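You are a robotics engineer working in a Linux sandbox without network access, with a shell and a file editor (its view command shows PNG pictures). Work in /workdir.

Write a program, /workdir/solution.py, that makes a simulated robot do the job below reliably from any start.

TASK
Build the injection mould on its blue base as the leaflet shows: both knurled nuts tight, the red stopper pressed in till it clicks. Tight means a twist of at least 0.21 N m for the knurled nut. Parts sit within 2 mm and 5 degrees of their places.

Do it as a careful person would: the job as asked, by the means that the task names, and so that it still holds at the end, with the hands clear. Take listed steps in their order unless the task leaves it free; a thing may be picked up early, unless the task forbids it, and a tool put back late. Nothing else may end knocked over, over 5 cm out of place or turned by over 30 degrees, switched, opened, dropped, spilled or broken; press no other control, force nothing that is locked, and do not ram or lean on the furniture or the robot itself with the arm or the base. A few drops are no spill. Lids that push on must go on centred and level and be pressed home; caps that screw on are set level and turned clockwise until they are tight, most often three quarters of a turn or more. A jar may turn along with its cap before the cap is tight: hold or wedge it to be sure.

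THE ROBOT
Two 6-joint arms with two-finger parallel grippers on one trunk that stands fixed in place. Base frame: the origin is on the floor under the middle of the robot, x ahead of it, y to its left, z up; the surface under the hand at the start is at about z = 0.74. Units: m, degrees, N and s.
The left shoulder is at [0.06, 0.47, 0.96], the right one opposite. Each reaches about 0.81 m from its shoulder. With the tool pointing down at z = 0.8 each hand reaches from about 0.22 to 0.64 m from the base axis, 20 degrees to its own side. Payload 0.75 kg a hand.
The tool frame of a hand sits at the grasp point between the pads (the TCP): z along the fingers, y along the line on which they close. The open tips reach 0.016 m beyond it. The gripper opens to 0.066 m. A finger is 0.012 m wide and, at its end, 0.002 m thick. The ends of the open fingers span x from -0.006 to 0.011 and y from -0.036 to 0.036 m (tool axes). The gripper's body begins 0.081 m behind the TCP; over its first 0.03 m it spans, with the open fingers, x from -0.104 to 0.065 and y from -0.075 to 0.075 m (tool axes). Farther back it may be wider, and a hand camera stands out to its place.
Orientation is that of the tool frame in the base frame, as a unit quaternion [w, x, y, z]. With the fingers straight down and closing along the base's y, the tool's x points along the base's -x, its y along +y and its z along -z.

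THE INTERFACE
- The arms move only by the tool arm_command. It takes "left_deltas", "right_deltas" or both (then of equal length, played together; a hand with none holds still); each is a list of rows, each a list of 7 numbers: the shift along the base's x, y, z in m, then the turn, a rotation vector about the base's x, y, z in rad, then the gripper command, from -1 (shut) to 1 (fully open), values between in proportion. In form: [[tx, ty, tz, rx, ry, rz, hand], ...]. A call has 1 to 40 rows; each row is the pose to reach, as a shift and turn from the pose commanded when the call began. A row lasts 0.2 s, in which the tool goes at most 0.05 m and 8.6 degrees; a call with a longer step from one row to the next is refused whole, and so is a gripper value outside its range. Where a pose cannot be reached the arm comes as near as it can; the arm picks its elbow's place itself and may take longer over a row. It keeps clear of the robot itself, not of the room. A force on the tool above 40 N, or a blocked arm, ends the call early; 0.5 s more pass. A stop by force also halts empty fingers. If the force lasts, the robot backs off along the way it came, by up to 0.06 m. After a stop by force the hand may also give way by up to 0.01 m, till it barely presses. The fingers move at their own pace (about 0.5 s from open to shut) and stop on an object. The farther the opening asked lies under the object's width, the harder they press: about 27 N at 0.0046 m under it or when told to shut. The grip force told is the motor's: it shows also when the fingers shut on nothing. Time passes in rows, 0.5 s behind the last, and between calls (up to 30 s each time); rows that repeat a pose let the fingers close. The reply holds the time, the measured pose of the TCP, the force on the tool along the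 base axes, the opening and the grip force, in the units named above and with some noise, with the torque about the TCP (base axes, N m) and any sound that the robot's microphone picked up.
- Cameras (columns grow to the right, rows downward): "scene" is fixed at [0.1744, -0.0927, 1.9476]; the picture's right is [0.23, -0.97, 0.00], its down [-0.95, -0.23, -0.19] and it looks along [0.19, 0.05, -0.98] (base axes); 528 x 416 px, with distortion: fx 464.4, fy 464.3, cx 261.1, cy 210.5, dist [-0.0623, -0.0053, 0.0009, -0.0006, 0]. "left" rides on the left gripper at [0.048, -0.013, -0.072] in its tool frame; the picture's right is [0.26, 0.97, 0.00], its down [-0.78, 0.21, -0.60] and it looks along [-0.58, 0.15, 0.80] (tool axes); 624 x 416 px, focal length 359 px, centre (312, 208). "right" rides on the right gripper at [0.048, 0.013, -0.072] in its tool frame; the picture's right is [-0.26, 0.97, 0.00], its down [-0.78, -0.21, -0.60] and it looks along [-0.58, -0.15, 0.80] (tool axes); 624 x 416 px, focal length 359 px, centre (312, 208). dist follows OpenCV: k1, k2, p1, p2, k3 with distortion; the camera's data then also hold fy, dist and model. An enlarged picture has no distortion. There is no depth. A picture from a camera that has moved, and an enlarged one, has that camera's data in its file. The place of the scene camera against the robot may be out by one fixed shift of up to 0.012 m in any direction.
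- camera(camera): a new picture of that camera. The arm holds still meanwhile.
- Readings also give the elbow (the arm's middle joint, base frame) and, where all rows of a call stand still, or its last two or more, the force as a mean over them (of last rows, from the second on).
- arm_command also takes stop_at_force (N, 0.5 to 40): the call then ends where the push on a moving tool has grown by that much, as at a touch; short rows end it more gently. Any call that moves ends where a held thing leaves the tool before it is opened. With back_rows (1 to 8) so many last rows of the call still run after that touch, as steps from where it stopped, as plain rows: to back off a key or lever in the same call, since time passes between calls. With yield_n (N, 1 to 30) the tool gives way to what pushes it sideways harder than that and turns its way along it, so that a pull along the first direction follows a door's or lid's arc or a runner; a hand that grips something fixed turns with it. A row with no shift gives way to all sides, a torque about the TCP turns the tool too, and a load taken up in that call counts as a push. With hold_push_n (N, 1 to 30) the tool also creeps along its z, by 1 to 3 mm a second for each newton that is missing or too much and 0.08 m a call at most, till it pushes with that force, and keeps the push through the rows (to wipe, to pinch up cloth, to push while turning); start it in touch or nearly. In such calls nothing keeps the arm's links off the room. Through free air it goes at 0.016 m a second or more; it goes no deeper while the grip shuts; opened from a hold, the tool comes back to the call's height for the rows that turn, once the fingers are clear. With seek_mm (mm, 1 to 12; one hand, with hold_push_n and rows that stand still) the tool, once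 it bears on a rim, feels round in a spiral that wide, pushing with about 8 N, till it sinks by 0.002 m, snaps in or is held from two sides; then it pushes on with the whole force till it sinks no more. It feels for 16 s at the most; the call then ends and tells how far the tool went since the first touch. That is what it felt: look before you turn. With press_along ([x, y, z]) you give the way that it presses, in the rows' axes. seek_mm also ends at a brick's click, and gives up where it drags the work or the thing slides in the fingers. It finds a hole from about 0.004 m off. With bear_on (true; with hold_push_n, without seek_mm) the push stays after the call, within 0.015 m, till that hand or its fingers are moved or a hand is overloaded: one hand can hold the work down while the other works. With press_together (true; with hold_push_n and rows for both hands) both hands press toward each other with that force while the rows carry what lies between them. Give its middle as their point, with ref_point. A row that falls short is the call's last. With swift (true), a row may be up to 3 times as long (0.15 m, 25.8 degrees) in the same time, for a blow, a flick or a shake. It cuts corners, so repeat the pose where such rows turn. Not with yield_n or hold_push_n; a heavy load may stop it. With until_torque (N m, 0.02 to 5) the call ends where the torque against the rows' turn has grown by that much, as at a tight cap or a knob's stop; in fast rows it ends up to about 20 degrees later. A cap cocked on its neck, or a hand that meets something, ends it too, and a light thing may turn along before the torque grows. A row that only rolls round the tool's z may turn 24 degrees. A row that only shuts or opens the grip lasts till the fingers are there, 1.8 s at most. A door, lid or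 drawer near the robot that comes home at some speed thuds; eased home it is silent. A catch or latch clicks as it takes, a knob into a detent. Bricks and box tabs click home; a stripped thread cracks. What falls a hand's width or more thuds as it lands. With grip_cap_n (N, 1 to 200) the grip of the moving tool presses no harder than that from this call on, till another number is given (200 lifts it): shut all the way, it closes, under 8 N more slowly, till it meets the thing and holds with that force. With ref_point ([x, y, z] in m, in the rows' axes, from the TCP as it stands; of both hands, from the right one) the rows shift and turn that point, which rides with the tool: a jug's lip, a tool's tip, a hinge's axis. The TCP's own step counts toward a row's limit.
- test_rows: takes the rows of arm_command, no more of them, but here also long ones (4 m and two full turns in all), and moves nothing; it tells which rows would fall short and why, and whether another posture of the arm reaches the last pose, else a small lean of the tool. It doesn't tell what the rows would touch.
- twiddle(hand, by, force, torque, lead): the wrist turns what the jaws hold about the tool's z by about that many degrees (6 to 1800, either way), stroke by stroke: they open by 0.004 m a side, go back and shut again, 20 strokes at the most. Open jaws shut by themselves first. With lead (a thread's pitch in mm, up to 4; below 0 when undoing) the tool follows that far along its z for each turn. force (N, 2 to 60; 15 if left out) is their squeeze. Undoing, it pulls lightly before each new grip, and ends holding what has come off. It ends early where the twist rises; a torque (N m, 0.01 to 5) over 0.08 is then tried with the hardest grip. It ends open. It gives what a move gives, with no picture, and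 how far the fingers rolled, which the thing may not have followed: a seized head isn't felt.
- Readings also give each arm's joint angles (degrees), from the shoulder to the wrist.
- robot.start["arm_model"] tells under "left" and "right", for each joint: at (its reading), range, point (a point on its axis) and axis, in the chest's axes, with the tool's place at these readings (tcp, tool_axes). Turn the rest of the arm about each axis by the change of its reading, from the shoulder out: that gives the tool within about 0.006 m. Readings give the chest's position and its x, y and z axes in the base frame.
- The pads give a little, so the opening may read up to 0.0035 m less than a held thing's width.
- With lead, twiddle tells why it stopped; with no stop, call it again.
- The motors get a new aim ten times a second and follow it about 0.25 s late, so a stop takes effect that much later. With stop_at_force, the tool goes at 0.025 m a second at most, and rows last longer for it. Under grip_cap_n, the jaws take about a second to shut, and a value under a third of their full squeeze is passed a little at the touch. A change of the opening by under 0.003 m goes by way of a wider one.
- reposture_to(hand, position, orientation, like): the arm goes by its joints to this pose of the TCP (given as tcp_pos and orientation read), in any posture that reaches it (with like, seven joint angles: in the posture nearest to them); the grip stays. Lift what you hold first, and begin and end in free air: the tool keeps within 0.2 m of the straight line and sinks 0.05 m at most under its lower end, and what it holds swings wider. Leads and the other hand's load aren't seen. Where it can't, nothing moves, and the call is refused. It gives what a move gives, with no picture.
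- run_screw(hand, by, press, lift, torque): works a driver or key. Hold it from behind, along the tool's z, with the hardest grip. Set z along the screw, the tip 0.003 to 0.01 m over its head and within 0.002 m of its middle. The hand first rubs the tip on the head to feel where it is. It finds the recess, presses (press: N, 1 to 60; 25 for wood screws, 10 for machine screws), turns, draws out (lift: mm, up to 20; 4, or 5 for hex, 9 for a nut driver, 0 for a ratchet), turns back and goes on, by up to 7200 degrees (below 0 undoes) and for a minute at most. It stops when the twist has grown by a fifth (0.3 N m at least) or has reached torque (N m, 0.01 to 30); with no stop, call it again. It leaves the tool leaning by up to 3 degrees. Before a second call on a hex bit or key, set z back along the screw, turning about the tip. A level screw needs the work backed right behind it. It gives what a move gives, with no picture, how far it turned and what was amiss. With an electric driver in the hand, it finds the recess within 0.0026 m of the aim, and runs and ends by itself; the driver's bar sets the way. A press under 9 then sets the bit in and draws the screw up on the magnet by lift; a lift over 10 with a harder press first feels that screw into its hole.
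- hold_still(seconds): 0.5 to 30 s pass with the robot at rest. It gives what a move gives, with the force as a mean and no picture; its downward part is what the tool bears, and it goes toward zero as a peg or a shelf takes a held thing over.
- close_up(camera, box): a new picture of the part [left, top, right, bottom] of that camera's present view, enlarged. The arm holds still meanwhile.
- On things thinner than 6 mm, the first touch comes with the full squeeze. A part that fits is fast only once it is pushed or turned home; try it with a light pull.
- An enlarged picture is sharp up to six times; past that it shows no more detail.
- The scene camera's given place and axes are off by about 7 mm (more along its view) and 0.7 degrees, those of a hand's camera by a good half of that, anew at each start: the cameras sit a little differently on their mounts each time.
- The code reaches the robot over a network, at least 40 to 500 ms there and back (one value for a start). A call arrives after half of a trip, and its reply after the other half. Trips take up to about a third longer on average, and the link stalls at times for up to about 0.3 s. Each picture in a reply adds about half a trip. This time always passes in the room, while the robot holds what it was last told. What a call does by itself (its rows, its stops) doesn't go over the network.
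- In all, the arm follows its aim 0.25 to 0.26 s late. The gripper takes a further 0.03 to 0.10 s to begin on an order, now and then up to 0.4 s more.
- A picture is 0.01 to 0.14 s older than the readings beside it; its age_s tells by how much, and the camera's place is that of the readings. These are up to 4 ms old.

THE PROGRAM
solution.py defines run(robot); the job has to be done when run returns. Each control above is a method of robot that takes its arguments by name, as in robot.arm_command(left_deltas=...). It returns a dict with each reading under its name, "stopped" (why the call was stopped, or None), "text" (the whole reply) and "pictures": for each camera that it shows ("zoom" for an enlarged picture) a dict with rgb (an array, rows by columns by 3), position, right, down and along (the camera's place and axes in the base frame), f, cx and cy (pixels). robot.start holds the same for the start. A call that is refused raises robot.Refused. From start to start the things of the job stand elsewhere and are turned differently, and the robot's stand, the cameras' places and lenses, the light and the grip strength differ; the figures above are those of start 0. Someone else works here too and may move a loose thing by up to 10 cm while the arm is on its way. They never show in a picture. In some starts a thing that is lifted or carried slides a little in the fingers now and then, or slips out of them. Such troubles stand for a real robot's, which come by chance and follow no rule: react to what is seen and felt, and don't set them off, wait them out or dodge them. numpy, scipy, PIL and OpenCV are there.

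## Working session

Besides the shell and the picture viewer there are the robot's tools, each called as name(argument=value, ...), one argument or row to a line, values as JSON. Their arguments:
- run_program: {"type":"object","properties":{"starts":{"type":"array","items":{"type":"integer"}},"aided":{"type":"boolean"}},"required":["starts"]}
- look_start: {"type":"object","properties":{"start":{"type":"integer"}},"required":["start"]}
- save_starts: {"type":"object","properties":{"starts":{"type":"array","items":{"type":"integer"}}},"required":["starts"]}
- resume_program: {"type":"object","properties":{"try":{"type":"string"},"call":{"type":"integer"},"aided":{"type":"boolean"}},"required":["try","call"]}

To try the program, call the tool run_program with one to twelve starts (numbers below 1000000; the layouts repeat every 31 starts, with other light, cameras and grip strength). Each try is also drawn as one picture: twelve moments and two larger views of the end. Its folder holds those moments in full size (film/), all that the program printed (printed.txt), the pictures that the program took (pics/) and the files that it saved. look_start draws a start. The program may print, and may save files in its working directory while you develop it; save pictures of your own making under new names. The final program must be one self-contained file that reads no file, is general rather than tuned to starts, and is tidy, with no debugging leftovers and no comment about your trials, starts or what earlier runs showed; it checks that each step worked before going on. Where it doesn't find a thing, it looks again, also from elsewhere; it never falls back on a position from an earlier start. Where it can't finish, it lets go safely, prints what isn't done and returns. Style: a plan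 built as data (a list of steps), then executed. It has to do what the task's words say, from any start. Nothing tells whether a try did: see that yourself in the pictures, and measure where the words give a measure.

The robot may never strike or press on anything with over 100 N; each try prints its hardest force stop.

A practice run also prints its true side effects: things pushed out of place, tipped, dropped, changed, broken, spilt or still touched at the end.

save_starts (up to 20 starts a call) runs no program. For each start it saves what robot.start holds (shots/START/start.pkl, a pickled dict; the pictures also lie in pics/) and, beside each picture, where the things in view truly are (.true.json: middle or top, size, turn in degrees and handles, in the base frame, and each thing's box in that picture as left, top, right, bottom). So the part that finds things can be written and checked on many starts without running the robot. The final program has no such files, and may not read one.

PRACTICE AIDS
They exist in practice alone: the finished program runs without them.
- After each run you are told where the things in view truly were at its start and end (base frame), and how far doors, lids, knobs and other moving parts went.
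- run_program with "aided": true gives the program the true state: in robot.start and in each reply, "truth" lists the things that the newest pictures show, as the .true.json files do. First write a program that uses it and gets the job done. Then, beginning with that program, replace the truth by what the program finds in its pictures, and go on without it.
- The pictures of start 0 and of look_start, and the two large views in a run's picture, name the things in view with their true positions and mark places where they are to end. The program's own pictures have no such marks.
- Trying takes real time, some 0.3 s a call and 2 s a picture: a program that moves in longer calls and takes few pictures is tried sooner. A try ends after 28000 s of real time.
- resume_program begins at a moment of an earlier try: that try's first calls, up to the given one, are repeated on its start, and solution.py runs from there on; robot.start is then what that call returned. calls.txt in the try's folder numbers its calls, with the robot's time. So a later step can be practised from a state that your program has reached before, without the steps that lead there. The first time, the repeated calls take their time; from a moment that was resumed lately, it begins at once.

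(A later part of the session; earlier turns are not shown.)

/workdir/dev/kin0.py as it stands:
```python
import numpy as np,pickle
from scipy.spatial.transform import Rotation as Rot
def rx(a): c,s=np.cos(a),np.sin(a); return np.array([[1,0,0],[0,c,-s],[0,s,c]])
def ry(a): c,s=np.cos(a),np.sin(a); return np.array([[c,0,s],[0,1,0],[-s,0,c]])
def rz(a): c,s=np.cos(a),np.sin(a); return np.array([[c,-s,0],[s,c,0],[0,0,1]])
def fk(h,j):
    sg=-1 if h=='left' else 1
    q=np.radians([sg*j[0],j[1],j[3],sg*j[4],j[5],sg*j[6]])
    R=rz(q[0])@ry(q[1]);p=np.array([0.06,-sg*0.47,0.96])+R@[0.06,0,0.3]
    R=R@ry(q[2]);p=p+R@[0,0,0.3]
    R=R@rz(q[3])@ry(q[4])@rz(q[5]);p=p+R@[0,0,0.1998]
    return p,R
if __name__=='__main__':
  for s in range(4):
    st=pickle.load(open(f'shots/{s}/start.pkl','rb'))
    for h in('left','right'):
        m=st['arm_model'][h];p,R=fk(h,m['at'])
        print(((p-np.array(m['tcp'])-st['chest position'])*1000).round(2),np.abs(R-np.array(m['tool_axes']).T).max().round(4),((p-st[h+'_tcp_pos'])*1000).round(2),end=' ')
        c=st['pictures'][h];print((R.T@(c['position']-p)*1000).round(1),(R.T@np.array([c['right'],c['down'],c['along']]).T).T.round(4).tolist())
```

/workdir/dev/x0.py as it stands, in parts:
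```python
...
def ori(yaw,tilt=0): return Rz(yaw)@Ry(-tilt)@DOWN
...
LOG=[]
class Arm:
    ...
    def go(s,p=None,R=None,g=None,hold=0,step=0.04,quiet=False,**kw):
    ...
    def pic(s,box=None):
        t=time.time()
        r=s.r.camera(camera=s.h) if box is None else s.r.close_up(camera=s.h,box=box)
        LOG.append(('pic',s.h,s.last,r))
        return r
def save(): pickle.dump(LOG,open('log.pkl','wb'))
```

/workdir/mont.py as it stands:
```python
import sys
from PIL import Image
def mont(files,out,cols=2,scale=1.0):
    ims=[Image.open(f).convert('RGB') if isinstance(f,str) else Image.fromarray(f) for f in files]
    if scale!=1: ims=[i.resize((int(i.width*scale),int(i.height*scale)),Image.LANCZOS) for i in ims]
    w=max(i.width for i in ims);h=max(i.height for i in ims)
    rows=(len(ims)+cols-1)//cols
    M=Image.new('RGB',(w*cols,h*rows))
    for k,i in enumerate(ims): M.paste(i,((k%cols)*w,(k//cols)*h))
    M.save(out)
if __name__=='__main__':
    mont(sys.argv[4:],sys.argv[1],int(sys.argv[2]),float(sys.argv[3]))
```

View /tmp/m.png

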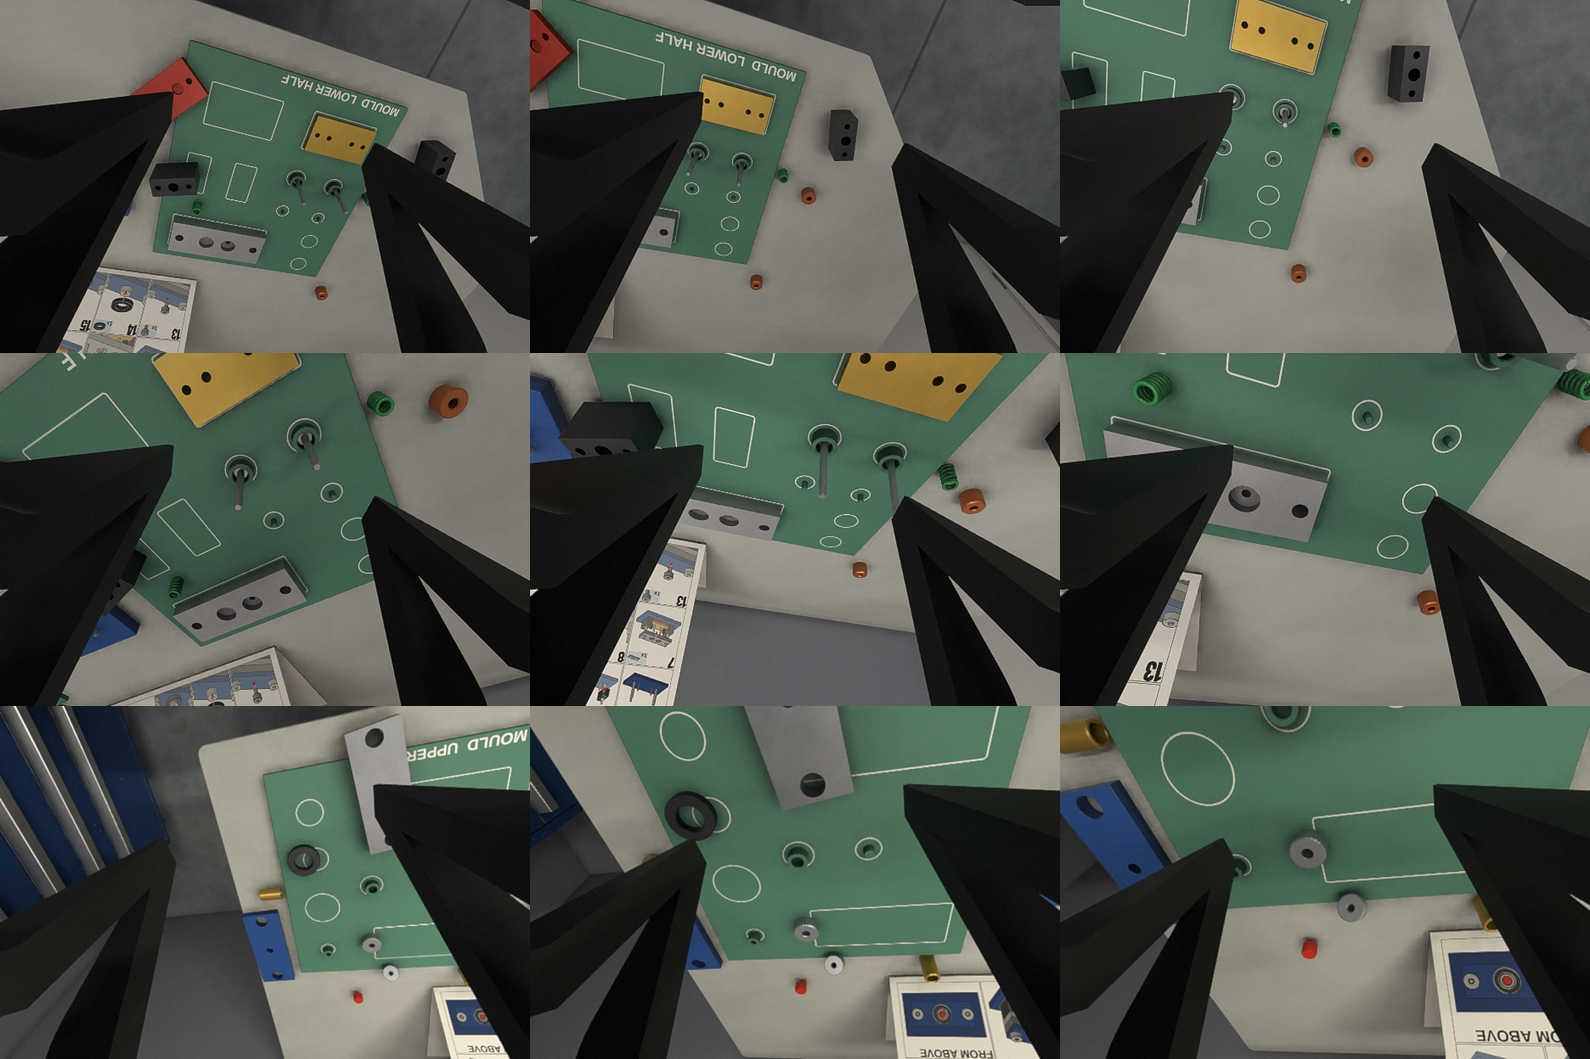

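```bash
cd /workdir; cat >> dev/x0.py <<'EOF'
def proj(c,P):
    d=np.array(P)-c['position'];z=d@c['along']
    return np.array([c['cx']+c['f']*(d@c['right'])/z,c['cy']+c['f']*(d@c['down'])/z])
def zoomat(A,uv,k):
    w,h=312/k,208/k;u=np.clip(uv[0],w,624-w);v=np.clip(uv[1],h,416-h)
    return A.pic([float(u-w),float(v-h),float(u+w),float(v+h)])
EOF
cat dev/x0.py > solution.py; cat >> solution.py <<'EOF'
def run(robot):
    L=Arm(robot,'left');R=Arm(robot,'right')
    LOG.append(('start',robot.start))
    def look(A,p,yaw,tl,pts):
        A.go(p,ori(yaw,tl),hold=2,quiet=True);c=A.pic()['pictures'][A.h]
        for P,k in pts: zoomat(A,proj(c,P) if len(P)==3 else P,k)
    look(L,[0.37,0.10,0.88],0,-15,[([0.383,0.091,0.751],1.6)])
    look(L,[0.37,0.33,0.88],0,-15,[([0.38,0.319,0.751],1.6),([0.455,0.343,0.775],3)])
    look(L,[0.46,0.44,0.86],0,-10,[([0.486,0.451,0.749],3),([0.46,0.405,0.751],3)])
    look(L,[0.37,0.47,0.88],0,-15,[([0.377,0.461,0.77],2)])
    look(L,[0.55,0.20,0.90],-80,-5,[([0.59,0.198,0.76],1.5)])
    L.go([0.3,0.3,1.05],ori(0,0),quiet=True)
    look(R,[0.515,-0.292,0.88],0,0,[([290,170],5),([342,235],5),([293,285],5)])
    look(R,[0.56,-0.31,0.82],0,25,[([312,120],2),([312,208],2)])
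    look(R,[0.57,-0.49,0.90],0,-10,[([0.591,-0.488,0.75],1.4)])
    look(R,[0.44,-0.45,0.88],0,-10,[([0.487,-0.466,0.75],3),([0.44,-0.40,0.755],3)])
    look(R,[0.35,-0.32,0.90],0,-15,[([0.359,-0.31,0.76],1.4)])
    look(R,[0.46,-0.05,0.97],85,0,[([0.519,-0.026,0.79],1.5)])
    look(R,[0.40,-0.04,0.86],0,20,[([0.519,-0.08,0.85],3),([0.519,-0.07,0.78],2)])
    look(R,[0.36,-0.04,0.84],0,30,[])
    # view of left gripper from right camera
    R.go([0.25,-0.25,1.1],ori(90,50),quiet=True)
    L.go([0.25,0.10,1.0],ori(0,0),quiet=True);R.go(hold=2,quiet=True);R.pic();zoomat(R,[312,208],2)
    L.go([0.25,0.10,1.0],ori(-90,0),quiet=True);R.go(hold=2,quiet=True);zoomat(R,[312,208],2)
    L.go([0.25,0.10,1.0],ori(90,0),quiet=True);R.go(hold=2,quiet=True);zoomat(R,[312,208],2)
    save()
EOF
```

```text
(no output)
```

run_program(
  starts=[0],
)

```text
start 0: the program ran to its end; ended at 50 s after 57 calls; force stops 0; side effects: none; picture: runs/006_start0/film.png
truly, at the start (base frame, m): mould base middle [0.519, -0.026, 0.803], turned -92.0 degrees; ejector plate middle [0.383, 0.091, 0.751], turned 140.0 degrees; retainer plate middle [0.38, 0.319, 0.752], turned -90.0 degrees; core plate middle [0.59, 0.198, 0.756], turned -90.0 degrees; cavity plate middle [0.359, -0.31, 0.758], turned 9.0 degrees; top plate middle [0.591, -0.488, 0.746], turned -178.0 degrees; spacer block middle [0.484, 0.119, 0.769], turned -163.0 degrees; ejector pin middle [0.455, 0.343, 0.779], turned -90.0 degrees; return spring middle [0.531, 0.155, 0.759], turned -46.0 degrees; core insert middle [0.486, 0.451, 0.749], turned -25.0 degrees; guide bush middle [0.487, -0.466, 0.749], turned 179.0 degrees; spacer block middle [0.377, 0.461, 0.761], turned 106.0 degrees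; ejector pin middle [0.455, 0.283, 0.779], turned -90.0 degrees; return spring middle [0.46, 0.405, 0.751], turned -112.0 degrees; core insert middle [0.681, 0.418, 0.749], turned -166.0 degrees; guide bush middle [0.664, -0.191, 0.755], turned 69.0 degrees
truly, at the end (base frame, m): mould base middle [0.519, -0.026, 0.803], turned -92.0 degrees; ejector plate middle [0.383, 0.091, 0.751], turned 140.0 degrees; retainer plate middle [0.38, 0.319, 0.752], turned -90.0 degrees; core plate middle [0.59, 0.198, 0.756], turned -90.0 degrees; cavity plate middle [0.359, -0.31, 0.758], turned 9.0 degrees; top plate middle [0.591, -0.488, 0.746], turned -178.0 degrees; spacer block middle [0.484, 0.119, 0.769], turned -163.0 degrees; ejector pin middle [0.455, 0.343, 0.779], turned -90.0 degrees; return spring middle [0.531, 0.155, 0.759], turned -46.0 degrees; core insert middle [0.486, 0.451, 0.749], turned -25.0 degrees; guide bush middle [0.487, -0.466, 0.749], turned 179.0 degrees; spacer block middle [0.377, 0.461, 0.761], turned 106.0 degrees; ejector pin middle [0.455, 0.283, 0.779], turned -90.0 degrees; return spring middle [0.46, 0.405, 0.751], turned -112.0 degrees; core insert middle [0.681, 0.418, 0.749], turned -166.0 degrees; guide bush middle [0.664, -0.191, 0.755], turned 69.0 degrees
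```

```bash
cd /workdir; P=$(ls -d runs/*start0 | tail -1)/pics; ls $P/*.png | xargs -n1 basename | tr '\n' ' '; python3 mont.py /tmp/m.png 3 0.85 $(ls $P/*zoom.png | head -12);python3 mont.py /tmp/m2.png 3 0.85 $(ls $P/*zoom.png | tail -n +13)
```

```text
000_left.png 000_right.png 000_scene.png 002_left.png 003_zoom.png 005_left.png 006_zoom.png 007_zoom.png 010_left.png 011_zoom.png 012_zoom.png 014_left.png 015_zoom.png 018_left.png 019_zoom.png 023_right.png 024_zoom.png 025_zoom.png 026_zoom.png 028_right.png 029_zoom.png 030_zoom.png 032_right.png 033_zoom.png 036_right.png 037_zoom.png 038_zoom.png 040_right.png 041_zoom.png 044_right.png 045_zoom.png 047_right.png 048_zoom.png 049_zoom.png 052_right.png 057_right.png 058_zoom.png 061_zoom.png 065_zoom.png 
```

View /tmp/m.png

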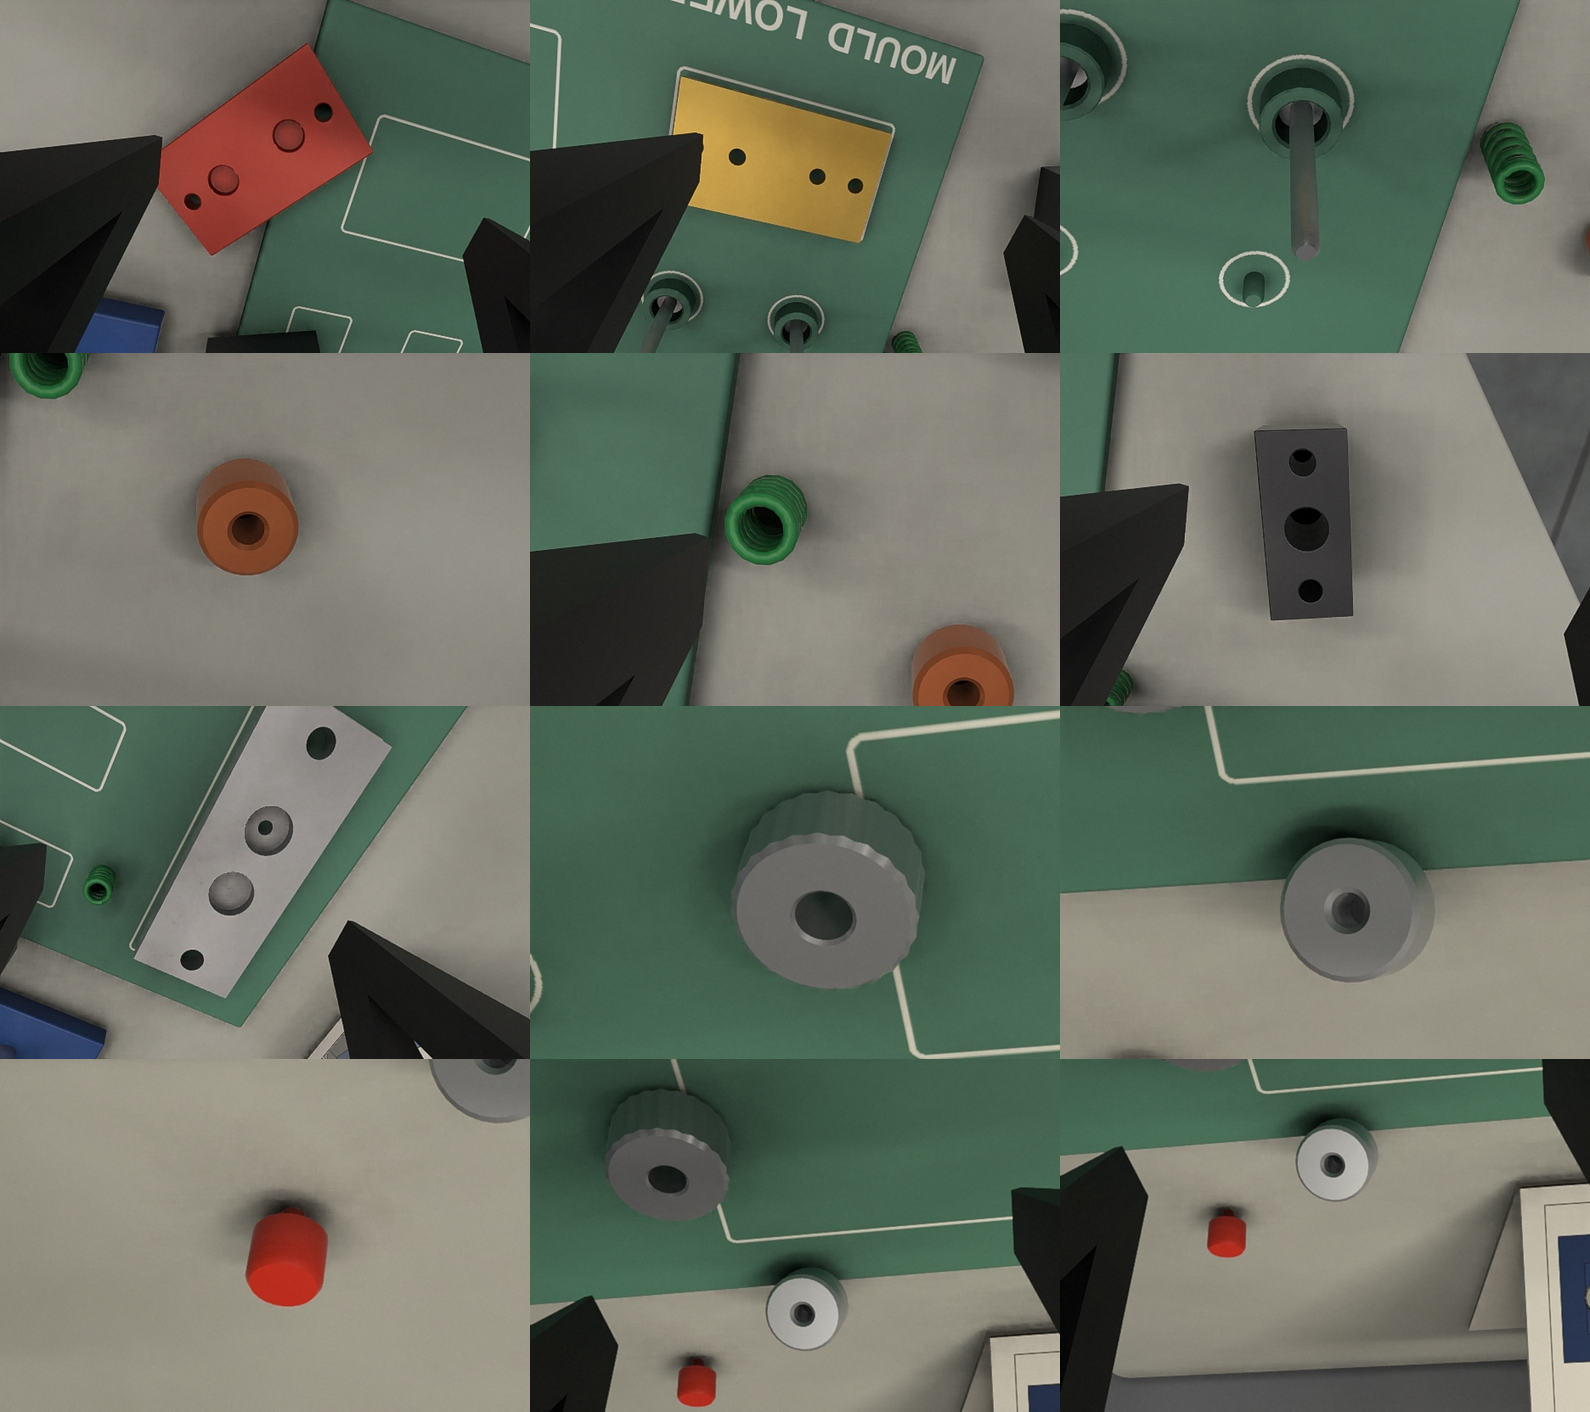

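View /tmp/m2.png

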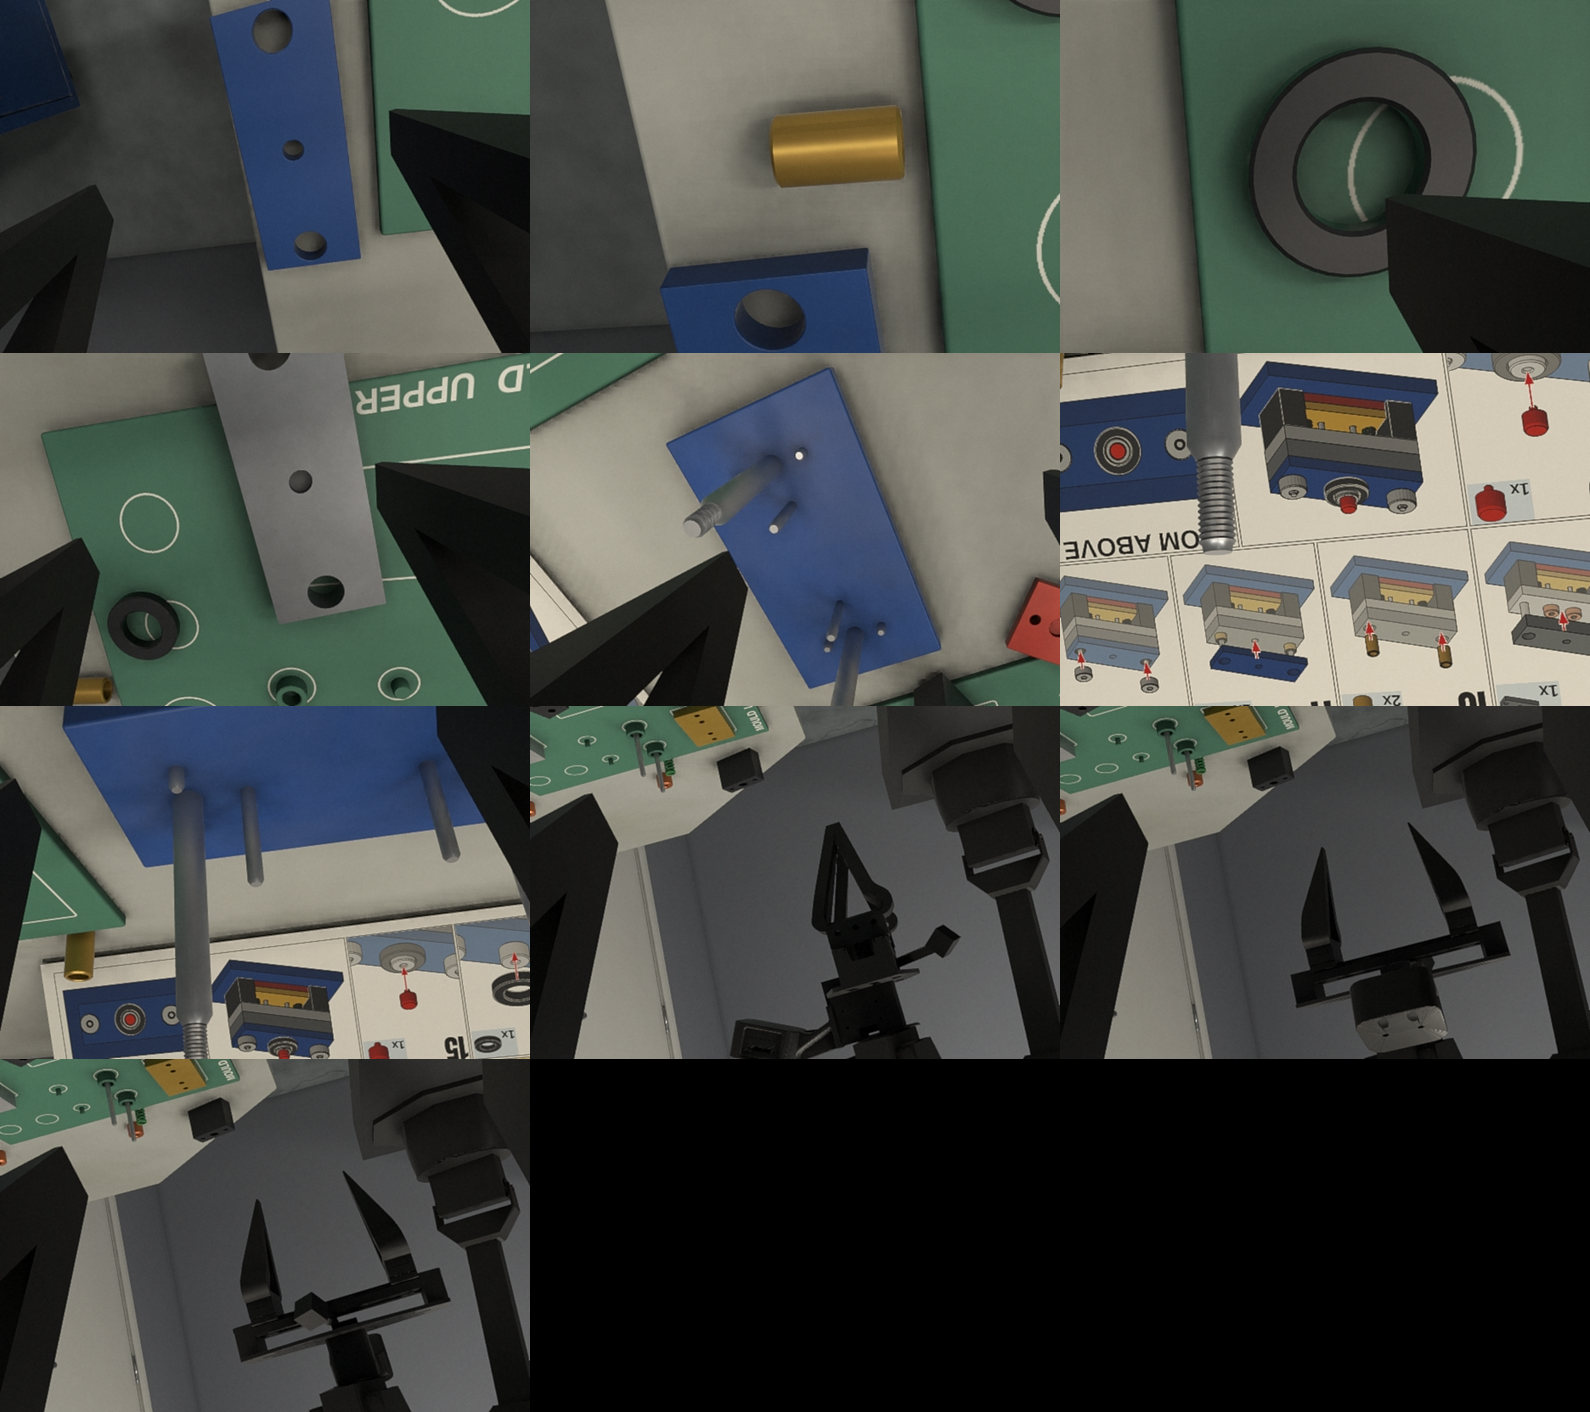

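```bash
cd /workdir
cat > dev/vis0.py <<'EOF'
import numpy as np, cv2
from scipy.spatial.transform import Rotation as Rot
MM=1e-3
def pose(R=None,p=(0,0,0)):
    T=np.eye(4)
    if R is not None: T[:3,:3]=R
    T[:3,3]=p; return T
def inv(T): return pose(T[:3,:3].T,-T[:3,:3].T@T[:3,3])
def apply(T,P): return np.asarray(P)@T[:3,:3].T+T[:3,3]
def rot(v): return Rot.from_rotvec(v).as_matrix()
def rotvec(R): return Rot.from_matrix(R).as_rotvec()
def rz(a): return rot([0,0,a])
class View:
    def __init__(s,c):
        s.rgb=c['rgb'];s.f,s.cx,s.cy=c['f'],c['cx']-0.5,c['cy']-0.5
        R=Rot.from_matrix(np.array([c['right'],c['down'],c['along']]).T).as_matrix()
        s.T=pose(R,c['position'])
    def px(s,P):
        Q=apply(inv(s.T),P);return np.stack([s.cx+s.f*Q[...,0]/Q[...,2],s.cy+s.f*Q[...,1]/Q[...,2]],-1)
    def ray(s,uv):
        uv=np.asarray(uv,float);d=np.stack([(uv[...,0]-s.cx)/s.f,(uv[...,1]-s.cy)/s.f,np.ones(uv.shape[:-1])],-1);return d@s.T[:3,:3].T
    def onplane(s,uv,z):
        d=s.ray(uv);return s.T[:3,3]+d*((z-s.T[2,3])/d[...,2])[...,None]
    def ortho(s,x0,x1,y0,y1,z,res):
        X,Y=np.meshgrid(np.arange(x1,x0,-res),np.arange(y1,y0,-res),indexing='ij')
        uv=s.px(np.stack([X,Y,X*0+z],-1)).astype(np.float32)
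        return cv2.remap(s.rgb,uv[...,0],uv[...,1],cv2.INTER_LINEAR)
EOF
cat dev/x0.py > solution.py; cat >> solution.py <<'EOF'
def run(robot):
    L=Arm(robot,'left');R=Arm(robot,'right')
    LOG.append(('start',robot.start))
    L.go([0.15,0.17,1.1],ori(-60,0),quiet=True);R.go([0.15,-0.17,1.1],ori(60,0),quiet=True)
    c=robot.camera(camera='scene');LOG.append(('scene',c));c=c['pictures']['scene']
    T={t['name']:np.array(t['centre']) for t in robot.start['truth']}
    o=T['core plate']-[0.595,0.2,0.756]
    for P,k in [([.47,.25,.748],2.3),([.47,-.3,.748],2.3),(T['mould base']-o,6),(T['core plate']-o,6),(T['cavity plate']-o,6),(T['top plate']-o,6)]:
        u,v=proj(c,o+P);LOG.append(('scene',robot.close_up(camera='scene',box=[u-264/k,v-208/k,u+264/k,v+208/k])))
    # finger masks against the table
    for A,sg in((L,1),(R,-1)):
        A.go([0.40,sg*0.02,0.93],ori(0,-25),quiet=True)
        for g in (1,0.7,0.35,0,-0.3,-0.55,-0.8,-1):
            A.go(g=g,hold=2);A.pic()
        A.go([0.15,sg*0.17,1.1],ori(-sg*60,0),g=1,quiet=True)
    save()
EOF
```

```text
(no output)
```

run_program(
  starts=[12],
  aided=true,
)

```text
start 12: the program ran to its end; ended at 37 s after 45 calls; force stops 0; side effects: none; picture: runs/007_start12/film.png
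truly, at the start (base frame, m): mould base middle [0.5, -0.007, 0.803], turned -93.0 degrees; ejector plate middle [0.315, 0.112, 0.752], turned 111.0 degrees; retainer plate middle [0.385, 0.32, 0.752], turned -90.0 degrees; core plate middle [0.595, 0.2, 0.756], turned -90.0 degrees; cavity plate middle [0.369, -0.281, 0.758], turned 0.0 degrees; top plate middle [0.595, -0.25, 0.754], turned -90.0 degrees; spacer block middle [0.361, 0.009, 0.761], turned 123.0 degrees; ejector pin middle [0.46, 0.345, 0.779], turned -90.0 degrees; return spring middle [0.43, 0.112, 0.759], turned 74.0 degrees; core insert middle [0.375, 0.405, 0.753], turned -81.0 degrees; guide bush middle [0.346, -0.348, 0.763], turned -22.0 degrees; spacer block middle [0.488, 0.145, 0.769], turned -90.0 degrees; ejector pin middle [0.46, 0.285, 0.779], turned -90.0 degrees; return spring middle [0.506, 0.433, 0.751], turned -32.0 degrees; core insert middle [0.459, 0.467, 0.749], turned 170.0 degrees; guide bush middle [0.479, -0.476, 0.755], turned 24.0 degrees
truly, at the end (base frame, m): mould base middle [0.5, -0.007, 0.803], turned -93.0 degrees; ejector plate middle [0.315, 0.112, 0.752], turned 111.0 degrees; retainer plate middle [0.385, 0.32, 0.752], turned -90.0 degrees; core plate middle [0.595, 0.2, 0.756], turned -90.0 degrees; cavity plate middle [0.369, -0.281, 0.758], turned 0.0 degrees; top plate middle [0.595, -0.25, 0.754], turned -90.0 degrees; spacer block middle [0.361, 0.009, 0.761], turned 123.0 degrees; ejector pin middle [0.46, 0.345, 0.779], turned -90.0 degrees; return spring middle [0.43, 0.112, 0.759], turned 74.0 degrees; core insert middle [0.375, 0.405, 0.753], turned -81.0 degrees; guide bush middle [0.346, -0.348, 0.763], turned -22.0 degrees; spacer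 block middle [0.488, 0.145, 0.769], turned -90.0 degrees; ejector pin middle [0.46, 0.285, 0.779], turned -90.0 degrees; return spring middle [0.506, 0.433, 0.751], turned -32.0 degrees; core insert middle [0.459, 0.467, 0.749], turned 170.0 degrees; guide bush middle [0.479, -0.476, 0.755], turned 24.0 degrees
l t8.4 cmd [0.4  0.02 0.93] err [-33.6  19.3  21.3] [-1.7 -2.6 -7.3] F [-1.7, 2.4, 0.1] w 0.0659   1.2s
l t9.6 cmd [0.4  0.02 0.93] err [-33.4  19.4  21.3] [-1.7 -2.7 -7. ] F [-1.7, 1.7, 1.2] w 0.056   1.3s
l t11.0 cmd [0.4  0.02 0.93] err [-33.1  19.5  21.2] [-1.5 -2.7 -6.9] F [-0.8, 2.0, -0.7] w 0.0451   1.3s
l t12.3 cmd [0.4  0.02 0.93] err [-33.   18.9  12.8] [-1.2 -2.4 -6.8] F [3.2, -4.0, -0.3] w 0.033   1.2s
l t13.7 cmd [0.4  0.02 0.93] err [-32.4  19.4  21.6] [-1.7 -2.8 -7.1] F [-2.3, 1.0, 0.9] w 0.023   1.3s
l t15.2 cmd [0.4  0.02 0.93] err [-32.9  19.1  21.8] [-1.9 -2.7 -6.9] F [-1.4, 2.2, 0.9] w 0.015   1.2s
l t16.6 cmd [0.4  0.02 0.93] err [-32.4  19.5  21.7] [-1.7 -2.8 -6.9] F [-1.2, 0.5, 1.7] w 0.0061   1.4s
l t18.0 cmd [0.4  0.02 0.93] err [-32.6  18.9  10.6] [-1.1 -2.2 -6.7] F [4.6, -5.3, -0.3] w 0.0   1.2s
r t24.2 cmd [ 0.4  -0.02  0.93] err [-33.  -18.3  19.6] [ 1.8 -3.4  7.2] F [-2.2, -2.6, -1.0] w 0.0659   1.3s
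r t25.6 cmd [ 0.4  -0.02  0.93] err [-32.6 -18.7  18.3] [ 1.3 -3.2  7.1] F [-2.8, -4.0, 1.4] w 0.056   1.3s
r t27.1 cmd [ 0.4  -0.02  0.93] err [-33.2 -18.5  18.6] [ 1.3 -2.9  7.1] F [-1.9, -2.2, -0.1] w 0.0451   1.1s
r t28.5 cmd [ 0.4  -0.02  0.93] err [-33.6 -18.   18.5] [ 1.5 -2.7  7.1] F [-1.3, -2.0, 1.8] w 0.033   1.3s
r t29.9 cmd [ 0.4  -0.02  0.93] err [-33.2 -18.   18.4] [ 1.5 -2.8  6.9] F [-2.0, -1.0, 1.1] w 0.023   1.3s
r t31.4 cmd [ 0.4  -0.02  0.93] err [-33.1 -17.8   6.2] [ 0.6 -2.1  6.3] F [2.1, 2.7, -1.9] w 0.015   1.5s
r t32.6 cmd [ 0.4  -0.02  0.93] err [-33.1 -17.8   6.3] [ 0.7 -2.1  6.8] F [1.9, 3.1, -0.6] w 0.0061   1.1s
r t34.0 cmd [ 0.4  -0.02  0.93] err [-32.9 -18.8  14.1] [ 1.1 -2.6  7. ] F [-2.1, -2.4, 0.8] w 0.0   1.5s
```

```bash
cd /workdir; cat > /tmp/a.py <<'EOF'
import sys,pickle,glob;sys.path.insert(0,'dev')
from vis0 import *
d=sorted(glob.glob('runs/*start12'))[-1]
L=pickle.load(open(d+'/log.pkl','rb'))
S=[l[1]['pictures'] for l in L if l[0]=='scene']
ims=[]
for k,(y0,y1) in((1,(0.08,0.46)),(2,(-0.50,-0.12))):
    v=View(S[k]['zoom']);o=v.ortho(0.26,0.68,y0,y1,0.748,0.0005).copy()
    ims.append(o)
cv2.imwrite('/tmp/m.png',np.hstack(ims)[...,::-1])
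EOF
python3 /tmp/a.py
```

```text
(no output)
```

View /tmp/m.png

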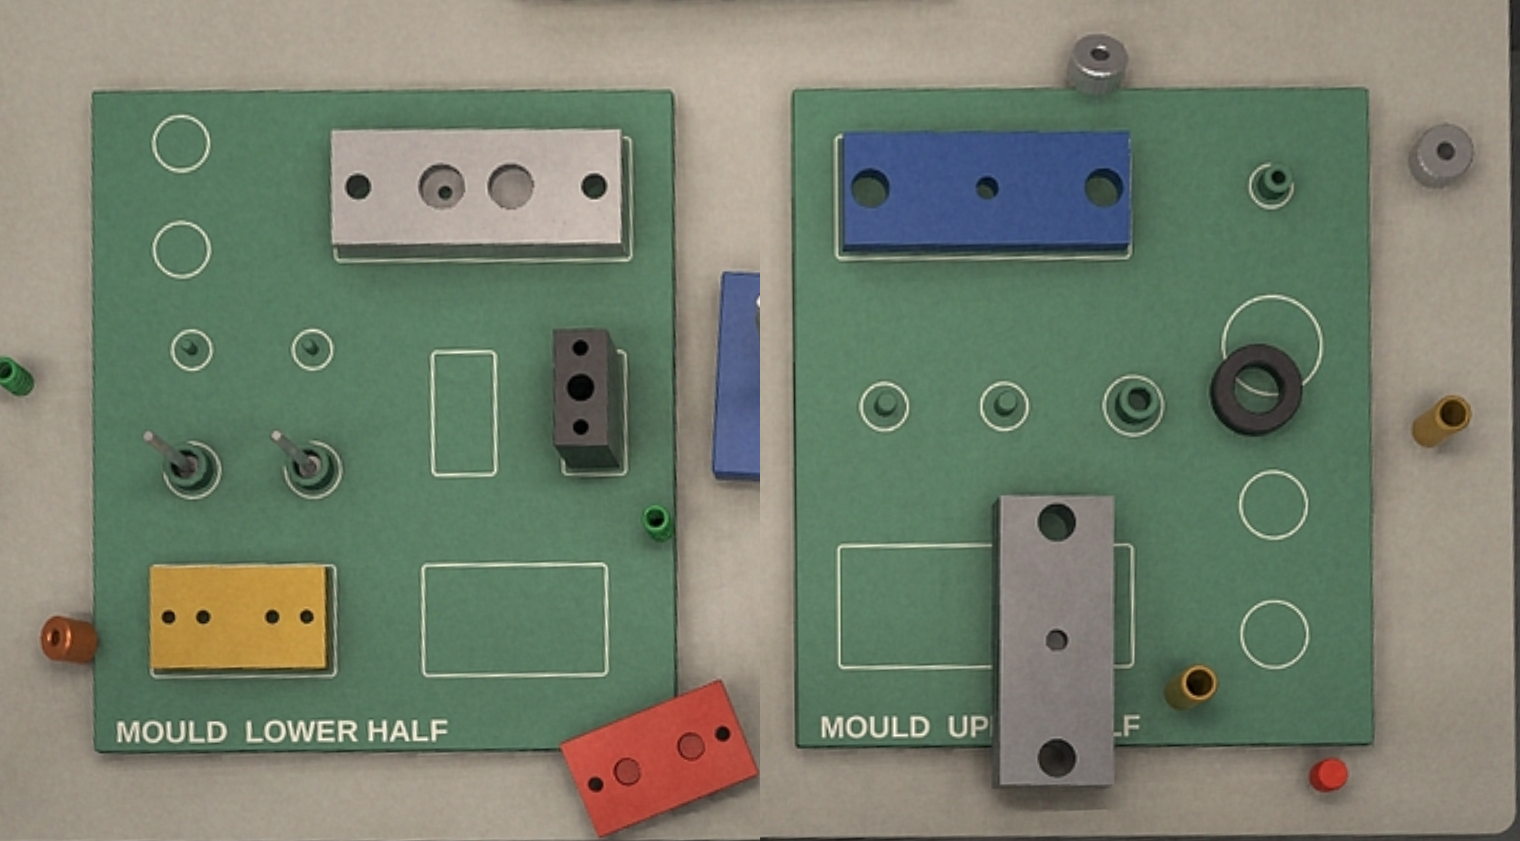

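```bash
cd /workdir; cat > /tmp/a.py <<'EOF'
import sys,pickle,glob;sys.path.insert(0,'dev')
from vis0 import *
d=sorted(glob.glob('runs/*start12'))[-1]
L=pickle.load(open(d+'/log.pkl','rb'))
P=[l for l in L if l[0]=='pic']
ims=[]
for k in (0,3,6,11):
    im=P[k][3]['pictures'][P[k][1]]['rgb'];ims.append((255*(im/255.)**0.5).astype(np.uint8))
cv2.imwrite('/tmp/m.png',np.vstack([np.hstack(ims[:2]),np.hstack(ims[2:])])[...,::-1])
EOF
python3 /tmp/a.py
```

```text
(no output)
```

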